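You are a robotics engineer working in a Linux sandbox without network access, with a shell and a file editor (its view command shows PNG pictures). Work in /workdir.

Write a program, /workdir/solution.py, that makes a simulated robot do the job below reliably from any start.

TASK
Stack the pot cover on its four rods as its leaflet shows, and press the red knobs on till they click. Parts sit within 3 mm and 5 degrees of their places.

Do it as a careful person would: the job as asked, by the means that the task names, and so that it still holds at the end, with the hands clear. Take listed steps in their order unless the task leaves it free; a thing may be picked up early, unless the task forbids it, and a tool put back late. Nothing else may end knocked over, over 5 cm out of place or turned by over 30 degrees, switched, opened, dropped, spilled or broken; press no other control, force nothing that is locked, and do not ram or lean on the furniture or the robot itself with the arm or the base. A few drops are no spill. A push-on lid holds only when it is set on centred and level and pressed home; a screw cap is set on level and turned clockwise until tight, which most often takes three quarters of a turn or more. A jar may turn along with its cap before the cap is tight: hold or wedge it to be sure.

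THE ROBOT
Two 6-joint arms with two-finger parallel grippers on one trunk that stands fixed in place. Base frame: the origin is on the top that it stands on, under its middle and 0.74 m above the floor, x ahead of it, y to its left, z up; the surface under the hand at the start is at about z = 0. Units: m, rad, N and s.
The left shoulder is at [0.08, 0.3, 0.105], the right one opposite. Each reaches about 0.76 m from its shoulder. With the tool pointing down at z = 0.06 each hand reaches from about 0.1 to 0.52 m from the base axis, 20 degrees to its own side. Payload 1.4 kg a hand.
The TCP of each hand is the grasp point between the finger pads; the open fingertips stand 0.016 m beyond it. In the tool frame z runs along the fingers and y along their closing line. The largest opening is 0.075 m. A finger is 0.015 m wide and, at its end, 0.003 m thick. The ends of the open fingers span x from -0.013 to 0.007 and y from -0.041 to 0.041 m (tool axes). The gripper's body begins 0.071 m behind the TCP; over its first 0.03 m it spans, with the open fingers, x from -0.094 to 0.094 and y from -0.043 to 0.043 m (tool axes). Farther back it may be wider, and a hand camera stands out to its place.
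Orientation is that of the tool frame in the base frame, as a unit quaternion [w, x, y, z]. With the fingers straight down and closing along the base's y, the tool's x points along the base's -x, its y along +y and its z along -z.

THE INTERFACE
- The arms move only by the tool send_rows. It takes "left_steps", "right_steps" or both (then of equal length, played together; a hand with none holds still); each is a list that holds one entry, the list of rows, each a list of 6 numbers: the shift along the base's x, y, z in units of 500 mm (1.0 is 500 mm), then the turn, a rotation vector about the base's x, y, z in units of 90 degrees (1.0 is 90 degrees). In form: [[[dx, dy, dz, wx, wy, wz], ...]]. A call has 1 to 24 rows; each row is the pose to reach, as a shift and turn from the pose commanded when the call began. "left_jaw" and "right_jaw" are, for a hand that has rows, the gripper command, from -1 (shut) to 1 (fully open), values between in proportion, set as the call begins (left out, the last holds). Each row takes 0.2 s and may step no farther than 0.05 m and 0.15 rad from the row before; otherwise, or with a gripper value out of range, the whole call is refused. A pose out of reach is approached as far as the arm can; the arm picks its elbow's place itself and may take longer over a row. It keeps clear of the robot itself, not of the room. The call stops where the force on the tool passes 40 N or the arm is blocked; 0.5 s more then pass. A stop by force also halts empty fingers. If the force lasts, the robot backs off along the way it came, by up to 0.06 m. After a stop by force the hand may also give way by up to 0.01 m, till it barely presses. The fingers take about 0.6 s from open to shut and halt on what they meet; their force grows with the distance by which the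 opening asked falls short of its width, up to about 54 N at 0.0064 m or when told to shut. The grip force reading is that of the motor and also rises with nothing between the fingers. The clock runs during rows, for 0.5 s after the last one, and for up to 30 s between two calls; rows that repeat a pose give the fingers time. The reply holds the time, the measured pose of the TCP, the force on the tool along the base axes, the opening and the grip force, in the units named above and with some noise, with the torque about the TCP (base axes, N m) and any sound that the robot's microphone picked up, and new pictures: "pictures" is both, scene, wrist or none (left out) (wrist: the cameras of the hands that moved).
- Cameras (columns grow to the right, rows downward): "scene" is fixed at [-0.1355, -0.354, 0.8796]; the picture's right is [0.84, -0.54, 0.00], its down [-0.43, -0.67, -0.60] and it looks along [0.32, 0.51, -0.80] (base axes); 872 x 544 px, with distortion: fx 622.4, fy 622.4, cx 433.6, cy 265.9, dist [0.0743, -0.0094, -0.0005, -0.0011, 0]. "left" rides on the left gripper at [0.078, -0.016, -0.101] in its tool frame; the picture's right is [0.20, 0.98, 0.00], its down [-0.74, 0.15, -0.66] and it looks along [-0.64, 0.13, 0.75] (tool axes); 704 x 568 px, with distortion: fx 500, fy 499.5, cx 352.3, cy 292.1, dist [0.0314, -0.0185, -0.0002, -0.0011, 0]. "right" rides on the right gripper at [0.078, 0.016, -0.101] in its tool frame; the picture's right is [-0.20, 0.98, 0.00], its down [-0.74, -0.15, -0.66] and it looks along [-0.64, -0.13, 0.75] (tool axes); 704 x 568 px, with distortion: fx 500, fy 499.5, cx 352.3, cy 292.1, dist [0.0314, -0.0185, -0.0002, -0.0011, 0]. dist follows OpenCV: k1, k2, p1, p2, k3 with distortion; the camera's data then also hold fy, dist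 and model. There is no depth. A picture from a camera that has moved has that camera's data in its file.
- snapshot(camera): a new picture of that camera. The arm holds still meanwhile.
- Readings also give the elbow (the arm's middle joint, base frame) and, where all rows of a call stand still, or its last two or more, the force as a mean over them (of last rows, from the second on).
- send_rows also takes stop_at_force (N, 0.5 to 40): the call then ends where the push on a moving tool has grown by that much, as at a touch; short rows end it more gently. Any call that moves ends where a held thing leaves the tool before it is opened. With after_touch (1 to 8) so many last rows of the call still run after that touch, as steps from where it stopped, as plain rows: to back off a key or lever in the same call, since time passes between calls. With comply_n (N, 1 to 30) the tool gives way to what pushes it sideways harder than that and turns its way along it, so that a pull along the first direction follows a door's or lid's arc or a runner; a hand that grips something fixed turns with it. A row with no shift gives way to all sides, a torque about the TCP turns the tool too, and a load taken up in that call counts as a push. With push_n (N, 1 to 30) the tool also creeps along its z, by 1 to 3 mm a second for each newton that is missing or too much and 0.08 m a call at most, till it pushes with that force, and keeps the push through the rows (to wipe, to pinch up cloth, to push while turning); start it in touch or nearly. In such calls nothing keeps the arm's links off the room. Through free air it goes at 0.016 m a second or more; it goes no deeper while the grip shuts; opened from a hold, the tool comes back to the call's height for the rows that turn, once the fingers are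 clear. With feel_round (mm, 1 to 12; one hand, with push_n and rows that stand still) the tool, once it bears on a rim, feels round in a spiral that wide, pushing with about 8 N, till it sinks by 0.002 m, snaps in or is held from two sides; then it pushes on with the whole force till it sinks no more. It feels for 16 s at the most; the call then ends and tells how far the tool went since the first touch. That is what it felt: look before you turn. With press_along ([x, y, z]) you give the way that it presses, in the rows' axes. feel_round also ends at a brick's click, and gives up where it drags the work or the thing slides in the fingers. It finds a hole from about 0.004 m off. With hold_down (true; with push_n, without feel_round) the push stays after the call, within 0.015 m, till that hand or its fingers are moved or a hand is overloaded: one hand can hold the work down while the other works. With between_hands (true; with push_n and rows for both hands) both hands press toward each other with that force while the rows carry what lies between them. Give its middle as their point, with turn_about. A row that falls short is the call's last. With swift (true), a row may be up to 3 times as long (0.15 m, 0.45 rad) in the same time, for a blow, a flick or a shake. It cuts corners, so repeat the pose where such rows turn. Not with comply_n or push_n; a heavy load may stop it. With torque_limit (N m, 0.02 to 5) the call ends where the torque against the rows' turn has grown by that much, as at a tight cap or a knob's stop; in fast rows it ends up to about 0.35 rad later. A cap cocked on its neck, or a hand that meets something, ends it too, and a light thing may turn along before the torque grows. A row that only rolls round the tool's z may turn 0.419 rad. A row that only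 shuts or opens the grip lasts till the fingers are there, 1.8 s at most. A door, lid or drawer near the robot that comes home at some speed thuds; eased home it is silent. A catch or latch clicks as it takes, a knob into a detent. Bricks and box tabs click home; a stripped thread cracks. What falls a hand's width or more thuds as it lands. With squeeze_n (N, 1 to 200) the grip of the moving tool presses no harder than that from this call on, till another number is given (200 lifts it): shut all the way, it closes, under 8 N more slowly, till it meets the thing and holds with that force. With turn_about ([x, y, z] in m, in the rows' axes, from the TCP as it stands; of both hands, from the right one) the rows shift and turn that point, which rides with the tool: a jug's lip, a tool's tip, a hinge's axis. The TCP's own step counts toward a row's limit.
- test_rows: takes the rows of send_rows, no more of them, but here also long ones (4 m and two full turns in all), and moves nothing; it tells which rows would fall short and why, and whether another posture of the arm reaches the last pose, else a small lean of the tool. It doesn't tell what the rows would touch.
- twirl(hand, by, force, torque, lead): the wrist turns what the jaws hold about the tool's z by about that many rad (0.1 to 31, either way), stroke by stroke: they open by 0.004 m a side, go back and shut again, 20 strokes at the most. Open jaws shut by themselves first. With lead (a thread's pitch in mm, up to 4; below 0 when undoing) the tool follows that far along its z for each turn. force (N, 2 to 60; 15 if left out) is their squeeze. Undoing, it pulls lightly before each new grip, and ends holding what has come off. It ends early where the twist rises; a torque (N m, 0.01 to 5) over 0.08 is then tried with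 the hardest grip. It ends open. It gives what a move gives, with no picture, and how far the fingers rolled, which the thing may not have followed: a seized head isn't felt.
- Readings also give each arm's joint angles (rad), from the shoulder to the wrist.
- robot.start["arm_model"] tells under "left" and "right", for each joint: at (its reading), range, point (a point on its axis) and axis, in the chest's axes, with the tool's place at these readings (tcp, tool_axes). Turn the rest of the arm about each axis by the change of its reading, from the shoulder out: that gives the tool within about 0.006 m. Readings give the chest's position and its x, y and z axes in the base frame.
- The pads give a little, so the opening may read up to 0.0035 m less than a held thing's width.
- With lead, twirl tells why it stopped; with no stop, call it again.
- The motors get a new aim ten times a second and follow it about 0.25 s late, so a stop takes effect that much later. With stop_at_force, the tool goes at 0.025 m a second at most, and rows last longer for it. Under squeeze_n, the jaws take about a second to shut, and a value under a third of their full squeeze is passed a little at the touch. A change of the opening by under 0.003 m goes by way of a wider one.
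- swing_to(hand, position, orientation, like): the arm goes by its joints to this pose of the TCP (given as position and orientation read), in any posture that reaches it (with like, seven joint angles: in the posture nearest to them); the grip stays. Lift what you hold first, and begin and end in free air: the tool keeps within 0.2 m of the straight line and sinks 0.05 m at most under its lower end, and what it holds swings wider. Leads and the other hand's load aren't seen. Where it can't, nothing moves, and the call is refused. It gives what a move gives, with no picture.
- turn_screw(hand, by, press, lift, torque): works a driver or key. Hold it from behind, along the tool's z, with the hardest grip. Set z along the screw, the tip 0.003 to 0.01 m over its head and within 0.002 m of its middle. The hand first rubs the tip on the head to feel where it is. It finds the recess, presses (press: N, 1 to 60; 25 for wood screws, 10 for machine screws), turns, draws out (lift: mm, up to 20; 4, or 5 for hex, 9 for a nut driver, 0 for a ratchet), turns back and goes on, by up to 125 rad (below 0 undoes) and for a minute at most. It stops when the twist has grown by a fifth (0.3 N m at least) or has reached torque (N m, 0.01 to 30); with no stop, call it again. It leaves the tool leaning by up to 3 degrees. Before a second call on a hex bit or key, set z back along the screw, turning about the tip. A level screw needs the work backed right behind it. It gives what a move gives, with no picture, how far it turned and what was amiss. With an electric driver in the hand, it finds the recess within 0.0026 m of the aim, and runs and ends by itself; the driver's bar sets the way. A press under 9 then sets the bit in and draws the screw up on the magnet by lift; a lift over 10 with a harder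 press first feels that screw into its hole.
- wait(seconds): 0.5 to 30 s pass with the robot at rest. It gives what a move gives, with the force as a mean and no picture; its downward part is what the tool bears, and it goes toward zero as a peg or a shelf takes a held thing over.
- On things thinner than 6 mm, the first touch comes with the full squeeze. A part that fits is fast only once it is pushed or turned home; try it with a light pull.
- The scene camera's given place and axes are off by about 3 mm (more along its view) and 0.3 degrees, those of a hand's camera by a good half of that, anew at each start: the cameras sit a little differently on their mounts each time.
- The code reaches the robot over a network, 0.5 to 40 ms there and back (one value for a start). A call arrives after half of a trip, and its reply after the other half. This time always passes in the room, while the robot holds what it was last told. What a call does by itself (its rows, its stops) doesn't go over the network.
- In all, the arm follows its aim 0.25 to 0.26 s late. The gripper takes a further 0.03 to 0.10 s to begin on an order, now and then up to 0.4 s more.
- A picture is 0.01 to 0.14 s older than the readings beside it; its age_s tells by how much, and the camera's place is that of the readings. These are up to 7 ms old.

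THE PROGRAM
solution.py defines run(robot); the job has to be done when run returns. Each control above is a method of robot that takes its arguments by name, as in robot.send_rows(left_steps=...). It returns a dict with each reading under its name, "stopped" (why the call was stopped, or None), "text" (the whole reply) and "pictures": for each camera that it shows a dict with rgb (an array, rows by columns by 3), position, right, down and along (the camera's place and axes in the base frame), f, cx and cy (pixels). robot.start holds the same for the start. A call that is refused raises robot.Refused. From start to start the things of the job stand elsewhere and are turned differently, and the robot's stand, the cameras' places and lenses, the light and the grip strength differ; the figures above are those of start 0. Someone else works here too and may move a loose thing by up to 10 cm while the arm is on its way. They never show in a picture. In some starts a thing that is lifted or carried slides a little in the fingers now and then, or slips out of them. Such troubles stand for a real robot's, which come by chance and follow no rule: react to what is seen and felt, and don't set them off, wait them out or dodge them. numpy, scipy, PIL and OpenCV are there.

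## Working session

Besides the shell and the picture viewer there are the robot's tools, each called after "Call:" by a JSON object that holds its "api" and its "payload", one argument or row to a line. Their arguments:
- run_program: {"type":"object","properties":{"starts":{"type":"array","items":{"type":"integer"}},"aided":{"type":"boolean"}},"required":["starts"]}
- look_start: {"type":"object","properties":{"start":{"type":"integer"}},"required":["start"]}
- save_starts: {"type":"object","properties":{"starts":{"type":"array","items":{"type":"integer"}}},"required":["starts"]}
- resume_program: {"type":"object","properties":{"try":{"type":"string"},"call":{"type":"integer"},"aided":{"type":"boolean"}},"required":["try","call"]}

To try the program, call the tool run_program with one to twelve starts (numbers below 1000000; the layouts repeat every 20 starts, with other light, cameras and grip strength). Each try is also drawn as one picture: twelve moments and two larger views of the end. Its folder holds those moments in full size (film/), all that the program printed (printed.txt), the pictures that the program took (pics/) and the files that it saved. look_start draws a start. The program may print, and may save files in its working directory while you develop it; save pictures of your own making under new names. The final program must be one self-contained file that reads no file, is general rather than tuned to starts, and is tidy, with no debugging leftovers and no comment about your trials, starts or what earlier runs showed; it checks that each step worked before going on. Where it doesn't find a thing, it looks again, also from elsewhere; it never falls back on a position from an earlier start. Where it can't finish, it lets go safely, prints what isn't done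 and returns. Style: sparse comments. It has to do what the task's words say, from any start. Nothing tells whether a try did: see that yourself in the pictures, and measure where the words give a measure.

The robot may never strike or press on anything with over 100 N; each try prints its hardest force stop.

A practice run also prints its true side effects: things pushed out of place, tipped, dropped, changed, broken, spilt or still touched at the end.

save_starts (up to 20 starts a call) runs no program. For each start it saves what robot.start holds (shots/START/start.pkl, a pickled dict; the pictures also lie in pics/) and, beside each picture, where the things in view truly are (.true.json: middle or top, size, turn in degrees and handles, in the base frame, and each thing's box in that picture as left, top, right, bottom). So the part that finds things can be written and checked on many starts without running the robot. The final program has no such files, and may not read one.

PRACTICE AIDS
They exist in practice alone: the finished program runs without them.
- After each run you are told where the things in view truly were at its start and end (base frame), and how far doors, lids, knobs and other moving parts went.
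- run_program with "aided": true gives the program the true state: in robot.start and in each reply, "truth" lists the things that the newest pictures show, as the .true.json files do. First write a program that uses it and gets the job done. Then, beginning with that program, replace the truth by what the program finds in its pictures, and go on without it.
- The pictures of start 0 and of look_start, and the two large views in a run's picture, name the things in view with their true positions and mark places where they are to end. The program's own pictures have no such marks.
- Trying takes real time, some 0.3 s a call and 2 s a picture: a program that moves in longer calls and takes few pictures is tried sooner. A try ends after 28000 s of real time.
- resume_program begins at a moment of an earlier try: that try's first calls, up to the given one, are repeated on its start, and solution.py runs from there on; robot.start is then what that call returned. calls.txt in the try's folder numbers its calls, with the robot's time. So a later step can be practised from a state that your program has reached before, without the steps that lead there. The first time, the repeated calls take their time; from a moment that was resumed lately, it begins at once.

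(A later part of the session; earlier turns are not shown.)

```bash
cd /workdir && cat src/00_head.py src/10_geom.py src/30_view.py src/50_world.py
```

```text
"""Stacks the pot cover: yellow, blue and white slats over the four rods, then the red knobs.

The arms' readings are off by degrees, so each arm is calibrated against the cover's floor
with its own camera. Parts are located by fitting their edges, on the table and in the hand.
Poses are 4 x 4 matrices; units are m, rad and N.
"""
import dataclasses
import functools
import itertools

import cv2
import numpy as np
from scipy import ndimage
from scipy.linalg import block_diag
from scipy.spatial.transform import Rotation

LAYERS = ('yellow', 'blue', 'white', 'red')
SLAT_HALF = np.array([0.080, 0.014, 0.015])
CHAMFER = 0.001
HOLE_RADIUS = 0.0046
ROD_SPAN = 0.064
ROD_RADIUS = 0.004
ROD_TIP_RADIUS = 0.002
ROD_TOP = 0.131
FLOOR_HALF = 0.080
FLOOR_TOP = 0.0278
GROOVE = 0.0268
BRACKET = (0.0563, 0.0906, 0.020)
BOARD_MIDDLE = np.array([0.045, 0.0])
BOARD_HALF = np.array([0.16, 0.38])
BOARD_TOP = 0.012
TABLE_HALF = 0.67
TABLE_END = 0.44
BOARD_TINT = np.array([1.06, 1.0, 0.98])
CORNERS = np.array([[1, 1], [1, -1], [-1, -1], [-1, 1]])
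X, Y, Z = np.eye(3)
DEG = np.pi / 180
# ---------------------------------------------------------------- geometry

def unit(v):
    v = np.asarray(v, float)
    return v / np.maximum(np.linalg.norm(v, axis=-1, keepdims=True), 1e-12)


def shift(v):
    v = np.asarray(v, float)
    T = np.tile(np.eye(4), v.shape[:-1] + (1, 1))
    T[..., :3, 3] = v
    return T


def turn(w):
    w = np.asarray(w, float)
    T = np.tile(np.eye(4), w.shape[:-1] + (1, 1))
    T[..., :3, :3] = Rotation.from_rotvec(w.reshape(-1, 3)).as_matrix().reshape(w.shape + (3,))
    return T


def about(axis, angle):
    K = np.zeros((4, 4))
    K[:3, :3] = [[0, -axis[2], axis[1]], [axis[2], 0, -axis[0]], [-axis[1], axis[0], 0]]
    angle = np.asarray(angle, float)[..., None, None]
    return np.eye(4) + np.sin(angle) * K + (1 - np.cos(angle)) * (K @ K)


def inv(T):
    return np.linalg.inv(T)


def carry(T, points):
    return np.asarray(points) @ np.swapaxes(T[..., :3, :3], -1, -2) + T[..., None, :3, 3]


def nudged(T, d):
    """T shifted by d[:3] and turned about its own origin by d[3:], in the outer axes."""
    out = turn(d[..., 3:]) @ T
    out[..., :3, 3] = T[..., :3, 3] + d[..., :3]
    return out


def gap(A, B):
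    """The nudge that takes A to B."""
    R = B[..., :3, :3] @ np.swapaxes(A[..., :3, :3], -1, -2)
    w = Rotation.from_matrix(R.reshape(-1, 3, 3)).as_rotvec().reshape(R.shape[:-1])
    return np.concatenate([B[..., :3, 3] - A[..., :3, 3], w], -1)


def apart(A, B):
    return np.linalg.norm(A[..., :3, 3] - B[..., :3, 3], axis=-1)


def angle_between(a, b):
    return np.arccos(np.clip(np.sum(unit(a) * unit(b), -1), -1, 1))


class Box:
    def __init__(self, pose, half):
        self.pose = pose
        self.half = np.asarray(half, float)

    @classmethod
    def spanning(cls, low, high, frame=np.eye(4)):
        low, high = np.array(low, float), np.array(high, float)
        return cls(frame @ shift((low + high) / 2), np.abs(high - low) / 2)

    def corners(self):
        return carry(self.pose, np.array(list(itertools.product((-1, 1), repeat=3))) * self.half)

    def distance(self, points):
        pose = self.pose.astype(points.dtype)
        d = np.abs((points - pose[:3, 3]) @ pose[:3, :3]) - self.half.astype(points.dtype)
        out = np.maximum(d, 0)
        inner = np.maximum(np.maximum(d[..., 0], d[..., 1]), d[..., 2])
        return np.sqrt(np.einsum('...i,...i', out, out)) + np.minimum(inner, 0)


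FACES = np.array([[0, 1, 3, 2], [4, 5, 7, 6], [0, 1, 5, 4], [2, 3, 7, 6], [0, 2, 6, 4], [1, 3, 7, 5]])


def hidden_by(solids, eye, points, pad=0.0):
    """Which points lie behind one of the solids, each given by eight corners like a box's."""
    if not len(solids) or not len(points):
        return np.zeros(len(points), bool)
    solids = np.asarray(solids)
    quad = solids[:, FACES]
    normal = unit(np.cross(quad[:, :, 2] - quad[:, :, 0], quad[:, :, 3] - quad[:, :, 1]))
    outward = quad.mean(2) - solids.mean(1)[:, None]
    normal *= np.sign(np.sum(normal * outward, -1))[..., None]
    room = (np.sum(normal * (quad.mean(2) - eye), -1) + pad)[..., None]
    rate = normal @ (points - eye).T
    rate = np.where(np.abs(rate) < 1e-12, 1e-12, rate)
    enter = np.where(rate < 0, room / rate, -np.inf).max(1)
    leave = np.where(rate > 0, room / rate, np.inf).min(1)
    reach = 1 - 0.001 / np.linalg.norm(points - eye, axis=1)
    return ((enter < leave) & (enter > 0) & (enter < reach)).any(0)
# ---------------------------------------------------------------- pictures and edge fitting

STEP, DARK_LINE, RED_STEP = range(3)


def given_pose(picture):
    u, _, v = np.linalg.svd(np.array([picture['right'], picture['down'], picture['along']]).T)
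    T = shift(picture['position'])
    T[:3, :3] = u @ v
    return T


def sample(image, uv, method=cv2.INTER_LINEAR):
    flat = np.clip(uv, -1e4, 1e4).astype(np.float32).reshape(-1, 2)
    padded = np.pad(flat, ((0, 512 - len(flat) % 512), (0, 0))).reshape(-1, 512, 2)
    out = cv2.remap(image, padded, None, method, borderMode=cv2.BORDER_REPLICATE)
    return out.reshape((-1,) + image.shape[2:])[:len(flat)].reshape(uv.shape[:-1] + image.shape[2:])


class View:
    """An undistorted picture, its camera's pose and the robot's solids that stand in the way."""

    def __init__(self, picture, pose, cov, robot):
        self.focal = np.array([picture['f'], picture.get('fy', picture['f'])])
        self.centre = np.array([picture['cx'], picture['cy']])
        rgb = np.asarray(picture['rgb'], np.uint8)
        self.size = np.array(rgb.shape[1::-1])
        K = np.array([[self.focal[0], 0, self.centre[0]], [0, self.focal[1], self.centre[1]], [0, 0, 1]])
        dist = np.array(picture.get('dist', np.zeros(5)), float)
        maps = cv2.initUndistortRectifyMap(K, dist, None, K, rgb.shape[1::-1], cv2.CV_32FC1)
        flat = cv2.remap(rgb.astype(np.float32), *maps, cv2.INTER_CUBIC, borderMode=cv2.BORDER_REPLICATE)
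        self.image = cv2.GaussianBlur(np.clip(flat, 0, 255), (0, 0), 0.7)
        self.colours = self.image
        self.given = given_pose(picture)
        self.pose = self.given if pose is None else pose
        self.cov, self.robot = cov, robot
        self._directions = None

    @property
    def eye(self):
        return self.pose[:3, 3]

    def project(self, points):
        local = (points - self.eye) @ self.pose[:3, :3]
        return local[..., :2] / np.maximum(local[..., 2:], 1e-3) * self.focal + self.centre

    def rays(self, uv):
        xy = (np.asarray(uv, float) - self.centre) / self.focal
        return unit(np.concatenate([xy, np.ones_like(xy[..., :1])], -1) @ self.pose[:3, :3].T)

    def at_height(self, uv, z):
        ray = self.rays(uv)
        return self.eye + ray * (z - self.eye[2]) / np.minimum(ray[..., 2:], -1e-3)

    def scale(self, point):
        """Pixels per metre at a point."""
        return self.focal[0] / max((point - self.eye) @ self.pose[:3, 2], 0.03)

    def doubt(self, point):
        """Covariance that the camera's uncertain pose lends to a thing at a point."""
        lever = np.eye(6)
        lever[:3, 3:] = np.cross(np.eye(3), point - self.eye).T
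        return lever @ self.cov @ lever.T

    def frames(self, points, border=5):
        uv = self.project(points)
        ahead = (points - self.eye) @ self.pose[:3, 2] > 0.02
        return ahead & ((uv > border) & (uv < self.size - 1 - border)).all(-1)

    def shows(self, points, solids=(), pad=0.002):
        seen = self.frames(points)
        seen[seen] = ~hidden_by(self.robot, self.eye, points[seen], pad)
        seen[seen] = ~hidden_by(solids, self.eye, points[seen])
        return seen

    def normals(self, edges):
        uv = self.project(edges[:, :3])
        along = unit(self.project(edges[:, :3] + 1e-4 * edges[:, 3:6]) - uv)
        return uv, along[:, ::-1] * [1, -1]

    def directions(self):
        """For eight directions, how near each pixel of the halved picture is to such an edge."""
        if self._directions is None:
            small = np.sqrt(cv2.pyrDown(self.image) + 10)
            gx, gy = (cv2.Sobel(small, cv2.CV_32F, *d) / 8 for d in ((1, 0), (0, 1)))
            xx, yy, xy = (gx * gx).sum(2), (gy * gy).sum(2), (gx * gy).sum(2)
            power = xx + yy + 1e-6
            maps = []
            for a in np.arange(8) * np.pi / 8:
                c, s = np.cos(a), np.sin(a)
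                share = (c * c * xx + s * s * yy + 2 * c * s * xy) / power
                edge = (share ** 6 * power / (power + 0.08)).astype(np.float32)
                maps.append(cv2.GaussianBlur(edge, (0, 0), 1.3) - cv2.blur(edge, (21, 21)) / 2)
            self._directions = np.array(maps)
        return self._directions

    def best_shifts(self, edges, reach, count=3):
        """The shifts in the picture, up to reach pixels, that lay the edges best on its own."""
        uv, normal = self.normals(edges)
        r = int(reach / 2) + 1
        maps = np.pad(self.directions(), ((0, 0), (r, r), (r, r)))
        way = np.round(np.arctan2(normal[:, 1], normal[:, 0]) / (np.pi / 8)).astype(int) % 8
        score = np.zeros((2 * r + 1, 2 * r + 1), np.float32)
        for k, (u, v) in zip(way, np.round(uv / 2).astype(int)):
            score += maps[k, v:v + 2 * r + 1, u:u + 2 * r + 1]
        peaks = np.argwhere(score == ndimage.maximum_filter(score, 5))
        found = [(score[v, u] / len(edges), 2.0 * np.array([u - r, v - r])) for v, u in peaks]
        return sorted(found, key=lambda f: -f[0])[:count]

    def probe(self, edges, reach):
        """Across each edge point: the pixel, the normal, and the offset and strength of the edge found."""
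        uv, normal = self.normals(edges)
        s = np.arange(-np.ceil(reach) - 4, np.ceil(reach) + 4.01, 0.5)
        across = uv[:, None] + normal[:, None] * s[:, None]
        along = (normal[:, ::-1] * [1, -1])[:, None]
        profile = sum(sample(self.image, across + k * along, cv2.INTER_CUBIC) for k in (-1, 0, 1)) / 3
        step = np.pad(np.linalg.norm(profile[:, 2:] - profile[:, :-2], axis=2), ((0, 0), (1, 1)))
        line = 10 * ndimage.gaussian_filter1d(profile.sum(2), 3, axis=1, order=2)
        redness = (profile[..., 0] - profile[..., 1]) / (profile[..., 0] + profile[..., 1] + 30)
        change = ndimage.gaussian_filter1d(redness, 3, axis=1, order=1) ** 2
        e = np.choose(edges[:, 6:7].astype(int), [step, line, step * change / (change + 0.007 ** 2)])
        peak = (e >= np.roll(e, 1, 1)) & (e >= np.roll(e, -1, 1)) & (np.abs(s) <= reach)
        merit = np.sqrt(np.maximum(e, 0)) * peak * np.exp(-0.5 * (s / reach) ** 2)
        i, j = np.arange(len(e)), merit.argmax(1).clip(1, len(s) - 2)
        a, b, c = e[i, j - 1], e[i, j], e[i, j + 1]
        offset = s[j] + np.clip(0.25 * (a - c) / np.minimum(a - 2 * b + c, -1e-6), -0.5, 0.5)
        return uv, normal, offset, np.where(merit[i, j] > 0, b, 0)


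def segment(a, b, count, kind=STEP):
    """Edge points as rows of place, direction and kind."""
    a, b = np.array(a, float), np.array(b, float)
    f = (np.arange(count)[:, None] + 0.5) / count
    return np.hstack([a + f * (b - a), np.tile(np.r_[unit(b - a), kind], (count, 1))])


def ring(middle, radius, count):
    a = np.arange(count) * 2 * np.pi / count
    c, s, o = np.cos(a), np.sin(a), 0 * a
    return np.hstack([middle + radius * np.c_[c, s, o], np.c_[-s, c, o, o + STEP]])


def placed(pose, edges):
    return np.hstack([carry(pose, edges[:, :3]), edges[:, 3:6] @ pose[:3, :3].T, edges[:, 6:]])


def edges_in_view(view, outline, pose, solids=()):
    edges = placed(pose, outline(carry(inv(pose), [view.eye])[0]))
    return edges[view.shows(edges[:, :3], solids)], len(edges)


class Fit:
    """A thing's pose fitted to its edges. outline(eye) gives them in the thing's own frame."""

    def __init__(self, views, outline, pose, prior, cov, reaches, solids=()):
        self.match = self.share = self.count = 0
        self.information = np.zeros((6, 6))
        self.pull = np.zeros(6)
        self.pose = pose
        belief = inv(cov)
        for reach in reaches:
            slopes, offsets, strengths, total = [], [], [], 0
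            for view in views:
                edges, count = edges_in_view(view, outline, self.pose, solids)
                total += count
                if len(edges) < 4:
                    continue
                uv, normal, offset, strength = view.probe(edges, reach)
                moved = view.project(edges[:, None, :3] + 1e-5 * np.eye(3)) - uv[:, None]
                slope = np.einsum('nij,nj->ni', moved, normal) / 1e-5
                slopes.append(np.hstack([slope, np.cross(edges[:, :3] - self.pose[:3, 3], slope)]))
                offsets.append(offset)
                strengths.append(strength)
            if not slopes:
                self.match = self.share = self.count = 0
                return
            slope, offset, strength = map(np.concatenate, (slopes, offsets, strengths))
            clear = strength ** 2 / (strength ** 2 + 50)
            home, d = gap(self.pose, prior), np.zeros(6)
            for width in np.array([0.7, 0.45, 0.3, 0.22, 0.22]) * reach:
                miss = offset - slope @ d
                weight = clear / (1 + (miss / width) ** 2) ** 2 / (2.5 * width) ** 2
                self.information = slope.T @ (slope * weight[:, None])
                d = np.linalg.solve(self.information + belief, slope.T @ (weight * offset) + belief @ home)
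            miss = offset - slope @ d
            self.pose = nudged(self.pose, d)
            self.pull = slope.T @ (weight * miss)
            self.match = np.mean(clear * np.exp(-0.5 * (miss / 0.7) ** 2))
            self.count = len(miss)
            self.share = len(miss) / total
# ---------------------------------------------------------------- the robot's shape and the room

def slab(x0, y0, z0, x1, y1, z1):
    """Corners of the solid between a rectangle at z0 and another at z1."""
    return np.array([[(x0, x1)[k][i], (y0, y1)[k][j], (z0, z1)[k]]
                     for i, j, k in itertools.product((0, 1), repeat=3)], float)


# Sections through a finger: z, x from, x to, thickness.
FINGER = ((0.016, -0.004, 0.004, 0.003), (0.005, -0.0125, 0.005, 0.005), (-0.02, -0.032, 0.005, 0.0095),
          (-0.044, -0.060, 0.006, 0.018), (-0.057, -0.094, 0.006, 0.026), (-0.071, -0.094, 0.006, 0.026))


def hand_solids(opening, side):
    """The fingers, the body, the camera's stalk and the camera, in the tool frame."""
    w, y = opening / 2, -0.016 * side
    finger = [slab(a[1:3], (w, w + a[3]), a[0], b[1:3], (w, w + b[3]), b[0]) for a, b in zip(FINGER, FINGER[1:])]
    rest = [Box.spanning([-0.088, -0.044, -0.095], [0.0, 0.044, -0.065]),
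            Box.spanning([-0.02, y / 2 - 0.012, -0.125], [0.075, y / 2 + 0.012, -0.106]),
            Box.spanning([0.068, y - 0.016, -0.126], [0.103, y + 0.016, -0.092])]
    return np.array([part * [1, s, 1] for part in finger for s in (1, -1)] + [box.corners() for box in rest])


def skin(solids, spacing):
    """Points over the faces of the solids."""
    points = []
    for a, b, c, d in np.asarray(solids)[:, FACES].reshape(-1, 4, 3):
        u, v = (np.linspace(0, 1, int(max(np.linalg.norm(e), np.linalg.norm(f)) / spacing) + 2)
                for e, f in ((b - a, c - d), (d - a, c - b)))
        u, v = u[:, None, None], v[None, :, None]
        points.append(((a + u * (b - a)) * (1 - v) + (d + u * (c - d)) * v).reshape(-1, 3))
    return np.unique(np.vstack(points).round(5), axis=0)


def beam(a, b, radius):
    along = unit(b - a)
    across = unit(np.cross(along, Z) + 1e-6 * Y)
    pose = shift((a + b) / 2)
    pose[:3, :3] = np.c_[along, across, np.cross(along, across)]
    return Box(pose, [np.linalg.norm(b - a) / 2 + radius, radius, radius])


def distance_to_segment(points, a, b):
    d = (b - a)[..., None, :]
    offset = points - a[..., None, :]
    t = np.clip(np.sum(offset * d, -1) / np.sum(d * d, -1), 0, 1)
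    return np.linalg.norm(offset - t[..., None] * d, axis=-1)


def clearance(points, radii, boxes, cap=0.04):
    """For each set of points, the least distance to the table top and the boxes."""
    points = points.astype(np.float32)
    room = np.minimum((points[..., 2] - radii).min(-1), cap)
    low, high = points.min(1) - np.max(radii), points.max(1) + np.max(radii)
    for box in boxes:
        corners = box.corners()
        near = np.maximum(corners.min(0) - high, low - corners.max(0)).max(1) < room
        if near.any():
            room[near] = np.minimum(room[near], (box.distance(points[near]) - radii).min(-1))
    return room


class World:
    """What is known of the room: the fixtures, the loose parts and the parts in place."""

    MAST = [Box.spanning([-0.3, -0.055, 0], [0.055, 0.055, 0.12]),
            Box.spanning([-0.3, -0.04, 0], [0.03, 0.04, 1.0])]

    def __init__(self):
        self.floor = None
        self.loose = []
        self.stacked = []

    def board(self):
        return Box.spanning([*BOARD_MIDDLE - BOARD_HALF, -0.1], [*BOARD_MIDDLE + BOARD_HALF, BOARD_TOP], self.floor)

    def leaflet(self):
        foot = self.floor @ shift([BOARD_MIDDLE[0] + BOARD_HALF[0] + 0.004, 0, 0]) @ about(Y, 25 * DEG)
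        return Box.spanning([0, -0.29, -0.02], [0.1, 0.29, 0.30], foot)

    def walls(self):
        return [Box.spanning([-1, TABLE_HALF, 0], [1, 1, 1], self.floor),
                Box.spanning([TABLE_END, -1, 0], [1, 1, 1], self.floor)]

    def cover(self):
        return [Box(self.floor @ box.pose, box.half) for box in [FLOOR_BOX] + ROD_BOXES]

    def parts(self, without=()):
        return [part.box() for part in self.loose + self.stacked if part not in without]

    def obstacles(self, without=()):
        if self.floor is None:
            return self.MAST
        return self.MAST + self.walls() + [self.board(), self.leaflet()] + self.cover() + self.parts(without)

    def screens(self, without=()):
        return [box.corners() for box in self.cover() + self.parts(without) + self.MAST[:1] + [self.leaflet()]]

    def ground(self, points):
        local = (points[..., :2] - self.floor[:2, 3]) @ self.floor[:2, :2]
        return np.maximum(BOARD_TOP * (np.abs(local - BOARD_MIDDLE) < BOARD_HALF).all(-1),
                          FLOOR_TOP * (np.abs(local) < FLOOR_HALF).all(-1))

    def open_to_parts(self, xy):
        """False off the table and behind the leaflet's foot, where its drawings would pass for parts."""
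        local = (xy - self.floor[:2, 3]) @ self.floor[:2, :2]
        behind = local[..., 0] > BOARD_MIDDLE[0] + BOARD_HALF[0] + 0.015
        return ~behind & (xy[..., 0] > -0.05) & (np.abs(local[..., 1]) < TABLE_HALF)

    def free_seats(self, kind):
        """Where parts of a kind are still to go. The floor's grooves run along its y."""
        layer = LAYERS.index(kind)
        bottom = FLOOR_TOP + 2 * layer * SLAT_HALF[2]
        if kind == 'red':
            poses = [shift([*corner * ROD_SPAN, bottom + KNOB_HALF]) for corner in CORNERS]
        else:
            poses = [about(Z, (layer + 1) * np.pi / 2) @ shift([0, side * ROD_SPAN, bottom + SLAT_HALF[2]])
                     for side in (-1, 1)]
        return [Part(kind, pose) for pose in self.floor @ np.array(poses)
                if all(apart(pose, part.pose) > 0.01 for part in self.stacked)]
```

```bash
cd /workdir && cat src/45_parts.py
```

```text
# ---------------------------------------------------------------- slats and knobs

KNOB_RADIUS = 0.013
KNOB_HALF = 0.0135
KNOB_PROFILE = ((0.013, 0.0), (0.013, 0.014), (0.011, 0.021), (0.0063, 0.0255), (0.0001, 0.027))
KNOB_HOLE = 0.004


def knob_surface(count):
    return np.vstack([ring([0, 0, z - KNOB_HALF], r, count)[:, :3] for r, z in KNOB_PROFILE])


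KNOB_SURFACE = knob_surface(64)


def knob_outline(eye):
    along = unit(-eye)
    across = unit(np.cross(along, [0.36, 0.48, 0.8]))
    flat = (KNOB_SURFACE - eye) @ np.c_[across, np.cross(along, across), along]
    flat = flat[:, :2] / flat[:, 2:]
    hull = cv2.convexHull((1000 * flat).astype(np.float32), returnPoints=False)[:, 0]
    hull = np.r_[hull, hull[0]]
    length = np.r_[0, np.cumsum(np.linalg.norm(np.diff(flat[hull], axis=0), axis=1))]
    length /= length[-1]
    before, here, after = (np.array([np.interp((np.arange(56) / 56 + d) % 1, length, column)
                                     for column in KNOB_SURFACE[hull].T]).T for d in (-0.01, 0, 0.01))
    edges = [np.c_[here, unit(after - before), np.full(len(here), RED_STEP)]]
    if unit(eye + KNOB_HALF * Z)[2] < -0.15:
        edges.append(ring(-KNOB_HALF * Z, KNOB_HOLE, 12))
    return np.vstack(edges)


SLAT_HOLES = np.array([[x * ROD_SPAN, 0, z * SLAT_HALF[2]] for x, z in CORNERS])
SLAT_EDGES = np.array([np.roll([X, a * Y, b * Z], axis, 1) for axis in range(3) for a, b in CORNERS])


def bar_outline(eye):
    """The visible edges of a slat, with points spaced evenly as seen from the eye."""
    along, a, b = np.moveaxis(SLAT_EDGES, 1, 0)
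    corner = (a + b) * SLAT_HALF
    sight_a, sight_b = (np.sum((eye - corner) * face, 1) for face in (a, b))
    inner = (sight_a > 0) & (sight_b > 0)
    on_a = np.where(inner, sight_a < sight_b, (sight_a > 0) != (sight_a + sight_b > 0))[:, None]
    middle = corner - CHAMFER * (on_a * b + (1 - on_a) * a)
    foot, half = along @ eye, along @ SLAT_HALF - CHAMFER
    distance = np.linalg.norm(middle + foot[:, None] * along - eye, axis=1)
    low, high = np.arctan2(-half - foot, distance), np.arctan2(half - foot, distance)
    span = (high - low) * ((sight_a > 0) | (sight_b > 0)) * np.where(along[:, 0], 1, 2)
    counts = np.ceil(120 * span / max(span.sum(), 1e-6)).astype(int)
    k = np.repeat(np.arange(len(counts)), counts)
    share = (np.cumsum(counts)[k] - np.arange(len(k)) - 0.5) / counts[k]
    offset = foot[k] + distance[k] * np.tan(low[k] + share * (high - low)[k])
    return np.c_[middle[k] + offset[:, None] * along[k], along[k], np.full(len(k), STEP)]


def slat_outline(eye):
    holes = [ring(hole, HOLE_RADIUS, 14 if np.linalg.norm(eye - hole) > 0.11 else 28) for hole in SLAT_HOLES
             if unit(eye - hole)[2] * np.sign(hole[2]) > 0.15]
    return np.vstack([bar_outline(eye)] + holes)


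def balance(view, world):
    """Takes out of the view's colours the cast that the grey board shows."""
    grid = np.array(list(itertools.product(np.linspace(-0.95, 0.95, 20), np.linspace(-0.97, 0.97, 45))))
    points = carry(world.floor, np.c_[BOARD_MIDDLE + grid * BOARD_HALF, np.full(len(grid), BOARD_TOP)])
    points = points[view.shows(points, world.screens(), 0.008)]
    if len(points) > 20:
        grey = np.median(sample(view.image, view.project(points)), 0) + 1
        gain = np.clip(BOARD_TINT * grey[1] / grey, 0.82, 1.2)
        unclipped = np.clip((254 - view.image) / 15, 0, 1)
        view.colours = np.minimum(view.image * (1 + (gain - 1) * unclipped), 255).astype(np.float32)


def likeness(rgb, kind):
    """From 0 to 1, how well colours match a kind of part."""
    r, g, b = rgb[..., 0], rgb[..., 1], rgb[..., 2]
    if kind == 'red':
        margin = np.minimum((r - g) / (r + 12) - 0.33, (r + b - 2 * g) / (r + 12) - 0.2)
    elif kind == 'yellow':
        margin = np.minimum((2 * g - b - r) / (r + 12) - 0.11, (r - g) / (r + 12) + 0.08)
    elif kind == 'blue':
        margin = (b - r) / (b + 12) - 0.22
    else:
        most = np.maximum(np.maximum(r, g), b)
        margin = np.minimum(0.18 - (most - np.minimum(np.minimum(r, g), b)) / (most + 12), (most - 70) / 200)
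    return np.clip(0.5 + margin / 0.14, 0, 1)


@functools.cache
def part_skin(is_knob):
    return knob_surface(12) if is_knob else skin([Box(np.eye(4), SLAT_HALF).corners()], 0.011)


class Part:
    def __init__(self, kind, pose, match=0.0, sharpness=0.0):
        self.kind, self.pose = kind, pose
        self.match, self.sharpness = match, sharpness
        self.is_knob = kind == 'red'
        self.name = 'knob' if self.is_knob else kind + ' slat'
        self.half = np.array([KNOB_RADIUS, KNOB_RADIUS, KNOB_HALF]) if self.is_knob else SLAT_HALF
        self.outline = knob_outline if self.is_knob else slat_outline
        self.failures = []
        self.certain = True

    @property
    def skin(self):
        return part_skin(self.is_knob)

    def box(self):
        return Box(self.pose, self.half)

    def tilt(self):
        return np.arccos(np.clip(self.pose[2, 2] if self.is_knob else abs(self.pose[2, 2]), -1, 1))

    def colour_share(self, view, solids=()):
        """How much of it the view shows, and how much of that has its colour."""
        grid = np.array(list(itertools.product(np.linspace(-1, 1, 3 if self.is_knob else 15), (-1, 0, 1), (-1, 1))))
        points = carry(self.pose, grid * self.half * ([0.45] * 3 if self.is_knob else [0.95, 0.5, 0.5]))
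        seen = view.shows(points, solids)
        if not seen.any():
            return 0.0, 0.0
        return seen.mean(), likeness(sample(view.colours, view.project(points[seen])), self.kind).mean()


def face_up(part):
    """The part's frame, for a slat turned so that z is its uppermost face, and whether that has the holes."""
    if part.is_knob:
        return part.pose, True
    frames = part.pose @ about(X, np.arange(4) * np.pi / 2)
    k = frames[:, 2, 2].argmax()
    return frames[k], k % 2 == 0


def levelled(part):
    up = face_up(part)[0][:3, 2]
    return nudged(part.pose, np.r_[0, 0, 0, unit(np.cross(up, Z)) * angle_between(up, Z)])


def hole_evidence(view, pose, holes, solids):
    """Above 0 where the view shows dark holes at these places on the pose's z faces, below 0 where it shows none."""
    total = 0.0
    eye = carry(inv(pose), [view.eye])[0]
    for hole in holes:
        points = carry(pose, np.vstack([ring(hole, r, 10)[:, :3] for r in (0.0018, 0.009)]))
        breadth = unit(eye - hole)[2] * np.sign(hole[2]) * 2 * HOLE_RADIUS * view.scale(points[0])
        if breadth > 1.5 and view.shows(points[:10], solids).all():
            light = sample(view.image, view.project(points)) + 10
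            ratio = (np.median(light[:10], 0) / np.median(light[10:], 0)).min()
            total += min(breadth, 10) * np.clip((0.84 - ratio) / 0.14, -1, 1)
    return total


def rested(world, pose, points):
    points = carry(pose, points)
    return shift((world.ground(points) - points[:, 2]).max() * Z) @ pose


def sighted(view, pose, pixel):
    """The pose moved, at its own height, to where the pixel shows it."""
    return shift(view.at_height(pixel, pose[2, 3]) - pose[:3, 3]) @ pose


def leanings(world, pose, points):
    """The pose lying level and, where it overhangs the board's edge, leaning from it."""
    poses = [rested(world, pose, points)]
    local = carry(inv(world.floor) @ pose, points)[:, :2] - BOARD_MIDDLE
    outside = np.abs(local) - BOARD_HALF
    if outside.max(1).min() < 0.004 and outside.mean(0).max() > -0.008:
        k = outside.mean(0).argmax()
        edge = np.cross(Z, world.floor[:3, k] * np.sign(local[0, k]))
        reach = outside[:, k].max()
        angle = np.arcsin(min(BOARD_TOP / max(reach, 1e-3), 0.55))
        poses += [rested(world, nudged(pose, np.r_[0, 0, 0, angle * edge]), points),
                  shift(-BOARD_TOP * Z * (poses[0][2, 3] > 0.02)) @ poses[0]]
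    return poses


def unrest(world, poses, points):
    """How far poses are from lying on the ground: sunk into it, or with no support on one side."""
    points = carry(poses, points)
    height = np.minimum.reduce([points[..., 2], world.board().distance(points), world.cover()[0].distance(points)])
    sides = (points[0] - poses[0, :3, 3]) @ ring([0, 0, 0], 1, 8)[:, :3].T > -0.004
    support = np.where(sides, height[..., None], np.inf).min(1).max(1)
    return np.maximum(support, 0) + np.maximum(-height.min(1), 0)


def grounded(view, world, part):
    """Slides the part along the line of sight to where it rests. False if it then does not."""
    ray = part.pose[:3, 3] - view.eye
    blur = 0.002 + np.sqrt(view.doubt(part.pose[:3, 3])[2, 2])
    steps = np.linspace(-3, 3, 31)
    poses = shift(steps[:, None] * ray * (0.004 + 0.02 * np.linalg.norm(ray))) @ part.pose
    cost = steps ** 2 + (unrest(world, poses, part.skin) / blur) ** 2
    if cost.min() > 12:
        return False
    part.pose = poses[cost.argmin()]
    if face_up(part)[0][2, 2] > np.cos(3.5 * DEG):
        part.pose = levelled(part)
    poses = shift(np.linspace(-0.005, 0.005, 21)[:, None] * Z) @ part.pose
    part.pose = poses[(unrest(world, poses, part.skin) - 0.1 * poses[:, 2, 3]).argmin()]
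    return True


def slat_guesses(view, world, kind):
    """Places and headings at which a bar of the kind's colour stands out."""
    plan = Plan(0.004)
    if kind == 'white':
        image, z = np.log(view.image.min(2) + 20), 0.035
    else:
        image, z = likeness(view.colours, kind), 0.024
    flat, inside = plan.flatten(view, cv2.GaussianBlur(image, (0, 0), 1.0), z)
    flat = cv2.GaussianBlur(flat, (0, 0), 0.8)
    inside &= world.open_to_parts(plan.xy)
    yaws, scores = np.arange(0, 180, 6) * DEG, []
    for yaw in yaws:
        u, v = about(Z, yaw)[:2, :2].T
        line = plan.along(flat, np.linspace(-0.018, 0.018, 5)[:, None] * u)
        bar = plan.along(line, [-0.007 * v, 0 * v, 0.007 * v])
        sides = [plan.along(line, [s * (0.022 if kind == 'white' else 0.03) * v]) for s in (-1, 1)]
        rise = np.minimum(bar - sides[0], bar - sides[1]) + 0.15 * (2 * bar - sides[0] - sides[1])
        ends = plan.along(flat, [0.075 * u, -0.075 * u]) - plan.along(flat, [0.092 * u, -0.092 * u])
        scores.append(plan.along(np.tanh(2 * rise), [-0.055 * u, 0 * u, 0.055 * u]) + 0.4 * np.tanh(2 * ends))
    best = np.max(scores, 0) * inside
    peaks = np.argwhere((best == ndimage.maximum_filter(best, 13)) & (best > 0.25))
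    peaks = sorted(map(tuple, peaks), key=lambda p: -best[p])
    guesses = [shift([*plan.xy[p], z]) @ about(Z, yaws[np.argmax([s[p] for s in scores])]) for p in peaks]
    spine = np.linspace(-0.07, 0.07, 9)[:, None] * X
    leaflet = [world.leaflet().corners()]
    return [g for g in guesses if view.shows(carry(g, spine), leaflet).mean() > 0.5][:6 if kind == 'white' else 4]


def sharpness(view, fit):
    """About the inverse of the fit's error in millimetres."""
    middle = fit.pose[:3, 3]
    return fit.share ** 2 / (1000 / view.scale(middle) + 100 * np.sqrt(np.trace(view.doubt(middle)[:3, :3])))


def fit_bar(view, kind, starts, cov, reaches, solids):
    """Fits of a slat's edges from the best places round the starting poses, the best fit first."""
    found = []
    for pose in starts:
        edges, _ = edges_in_view(view, bar_outline, pose, solids)
        if len(edges) > 25:
            for score, move in view.best_shifts(edges, 0.016 * view.scale(pose[:3, 3]), 3):
                moved = sighted(view, pose, view.project(pose[:3, 3]) + move)
                found.append((score + 0.3 * Part(kind, moved).colour_share(view, solids)[1], moved))
    fits = [Fit([view], bar_outline, pose, pose, cov, reaches, solids)
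            for _, pose in sorted(found, key=lambda f: -f[0])[:max(5, len(starts) // 2)]]
    return sorted(fits, key=lambda fit: -fit.match)


def fit_slat(view, world, kind, starts, solids):
    """The slat that best explains the edges round the starting poses, or None. It may lean on something."""
    cov = np.diag([0.012, 0.012, 0.002, 0.05, 0.05, 0.08]) ** 2 + view.doubt(starts[0][:3, 3])
    pixels = view.scale(starts[0][:3, 3]) / 1000
    reaches = np.maximum(np.array([4, 3, 2, 1.5, 1, 1]) * pixels, 2)
    starts = [nudged(start, np.r_[0, 0, 0, 0, 0, yaw * DEG]) for start in starts for yaw in (-4, 0, 4)]
    fits = fit_bar(view, kind, starts, cov, reaches, solids)
    if not fits or fits[0].match < (0.35 if kind == 'white' else 0.2):
        return None
    pose = fits[0].pose
    if fits[0].match < 0.68 and pixels > 1 and Part(kind, pose).colour_share(view, solids)[1] > 0.7:
        level = face_up(Part(kind, levelled(Part(kind, pose))))[0]
        starts = [rested(world, level @ about(Y, pitch) @ about(X, roll * DEG), part_skin(False))
                  for roll in range(-30, 46, 15) for pitch in (-0.18, -0.09, 0, 0.09, 0.18)]
        starts = [sighted(view, start, view.project(pose[:3, 3])) for start in starts]
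        for fit in fit_bar(view, kind, starts, 3 * cov, reaches, solids)[:1]:
            pose = fit.pose if fit.match > max(fits[0].match + 0.08, 0.55) else pose
    rolled = pose @ about(X, np.pi / 2)
    evidence = [hole_evidence(view, p, SLAT_HOLES, solids) for p in (pose, rolled)]
    pose = (pose, rolled)[int(evidence[1] > evidence[0])]
    fit = Fit([view], slat_outline, pose, pose, cov, reaches[2:], solids)
    colours = [Part(name, fit.pose).colour_share(view, solids)[1] for name in LAYERS[:3]]
    part = Part(LAYERS[np.argmax(np.multiply(colours, [1.5, 1.5, 1]))], fit.pose, fit.match, sharpness(view, fit))
    rests = grounded(view, world, part)
    part.info = (fit.match, fit.share, *evidence, max(colours), rests)  # DBG
    part.certain = max(evidence) > 2 or part.kind != 'white'
    if not part.certain and world.leaflet().distance(part.pose[:3, 3]) < 0.03:
        return None
    odd = not rests or face_up(part)[0][2, 2] < np.cos(32 * DEG)
    needed = 0.45 + 0.2 * (1 - fit.share) + 0.1 * (max(evidence) < 2) + 0.1 * (not part.certain) + 0.22 * odd
    return part if fit.match > needed and fit.share > 0.5 and max(evidence) > -2 and max(colours) > 0.45 else None


def knob_guesses(view, world):
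    """Middles of the red blobs that have a knob's size."""
    red = (likeness(view.colours, 'red') > 0.5).astype(np.uint8)
    red = ndimage.binary_fill_holes(cv2.morphologyEx(cv2.medianBlur(red, 3), cv2.MORPH_CLOSE, np.ones((9, 9))))
    depth = cv2.distanceTransform(np.pad(red, 1).astype(np.uint8), cv2.DIST_L2, 5)[1:-1, 1:-1].copy()
    blob, guesses = np.argwhere(red)[:, ::-1], []
    while depth.max() > 3:
        v, u = np.unravel_index(depth.argmax(), depth.shape)
        radius = depth[v, u]
        cv2.circle(depth, (int(u), int(v)), int(1.3 * radius) + 1, 0, -1)
        spot = view.at_height([u, v], BOARD_TOP + KNOB_HALF)
        expected = KNOB_RADIUS * view.scale(spot)
        if 0.55 < radius / expected < 1.6 and world.open_to_parts(spot[:2]):
            middle = np.array([u, v])
            for _ in range(3):
                middle = blob[np.linalg.norm(blob - middle, axis=1) < 1.2 * expected].mean(0)
            guesses.append(middle)
    return guesses


def fit_knob(view, world, middle, solids):
    """The knob, upright, leaning or lying, that best explains the blob round a pixel."""
    spot = view.at_height(middle, world.ground(view.at_height(middle, BOARD_TOP + KNOB_HALF)) + KNOB_HALF)
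    pixels = view.scale(spot) / 1000
    reaches = np.maximum(np.array([4, 3, 2, 1.2, 0.8, 0.8]) * pixels, 2)
    starts = [(np.eye(4), np.eye(3) * 1e-5, 0.06)]
    for heading in about(Z, np.arange(0, 360, 30) * DEG):
        swing = heading[:3, :3] @ np.diag([0.002, 0.1, 0.3]) ** 2 @ heading[:3, :3].T
        starts.append((heading @ about(Y, 97 * DEG), swing, 0))
        if pixels > 1.5:
            starts.append((heading @ about(Y, 40 * DEG), swing, -0.05))
    ray, fits = view.rays(middle), []
    for rotation, swing, bias in starts:
        cov = view.doubt(spot) + block_diag(0.003 ** 2 * np.eye(3) + 0.015 ** 2 * np.outer(ray, ray), swing)
        fit = Fit([view], knob_outline, shift(spot) @ rotation, shift(spot) @ rotation, cov, reaches, solids)
        fits.append((fit.match + bias + 0.015 * hole_evidence(view, fit.pose, [-KNOB_HALF * Z], solids), fit))
    fit = max(fits, key=lambda f: f[0])[1]
    part = Part('red', fit.pose, fit.match, sharpness(view, fit))
    rests = grounded(view, world, part)
    colour = part.colour_share(view, solids)[1]
    part.info = (fit.match, fit.share, fits[0][1].match, colour, rests)  # DBG
    return part if fit.match > (0.45 if rests else 0.7) and fit.share > 0.5 and colour > 0.6 else None


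def refit(view, part, starts, cov, solids):
    """The best fit of a part that is expected near the first of the poses, or else near another."""
    pixels = view.scale(starts[0][:3, 3]) / 1000
    reaches = np.maximum(np.array([4, 3, 2, 1.5, 1, 0.7, 0.7]) * pixels, 2)
    fits = [Fit([view], part.outline, starts[0], starts[0], cov, reaches[3:], solids)]
    fits += [Fit([view], part.outline, pose, pose, cov, reaches, solids) for pose in starts]
    enough = max(0.8 * fits[0].count, 12)
    return max(fits, key=lambda fit: fit.match * min(fit.count / enough, 1) - 3 * apart(fit.pose, starts[0]))


def fit_held(view, part, tool, in_hand, usual_match):
    """Fits a part between the pads. Where that is worse than usual, it tries poses that a slide could give."""
    def merit(fit):
        d = gap(prior, fit.pose)
        return fit.match * min(fit.count / enough, 1) - 0.002 * d @ inv(slide) @ d

    axes, prior = np.kron(np.eye(2), tool[:3, :3]), tool @ in_hand
    spread = np.array([0.005, 0.001, 0.004, 0.004, 0.06 if part.is_knob else 0.1, 0.004])
    slide, loose = (axes @ np.diag(spread * [k, 1, k, 1, k, 1]) ** 2 @ axes.T for k in (1, 5))
    fit = Fit([view], part.outline, prior, prior, slide, (6, 4, 3, 3))
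    if fit.match > usual_match - 0.03:
        return fit
    random, enough = np.random.default_rng(0), max(0.8 * fit.count, 12)
    for k in range(250):
        if k >= 100 and fit.match > 0.68:
            break
        if k < 24 or k % 5 < 1 + 2 * (fit.match < 0.68):
            around, scatter, reaches = prior, (1 + k % 3) * slide, (24, 16, 11, 8, 6, 4, 3, 3)
        else:
            around, reaches = fit.pose, (11, 8, 6, 4, 3, 3)[k % 3:]
            scatter = inv(fit.information / (30, 300)[k % 2] + 2 * inv(slide))
        start = nudged(around, np.linalg.cholesky(scatter) @ random.normal(size=6))
        fit = max(fit, Fit([view], part.outline, start, prior, loose, reaches), key=merit)
    return fit


def find_parts(view, world, kinds=LAYERS):
    solids = world.screens(world.loose)
    found = [fit_knob(view, world, guess, solids) for guess in knob_guesses(view, world)]
    found += [fit_slat(view, world, part.kind, [part.pose], solids) for part in world.loose
              if not part.is_knob and part.colour_share(view, solids)[0] > 0.5]
    for kind in sorted(set(kinds) - {'red'}):
        for guess in slat_guesses(view, world, kind):
            middle = view.project(guess[:3, 3] - (0.012 if kind == 'white' else 0) * Z)
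            starts = [sighted(view, pose, middle) for pose in leanings(world, guess, part_skin(False))]
            found.append(fit_slat(view, world, kind, starts, solids))
    parts = []
    for part in sorted(filter(None, found), key=lambda p: -p.match):
        if all(other.box().distance(part.pose[:3, 3]) > 0.004 for other in parts + world.stacked):
            parts.append(part)
    return parts
```

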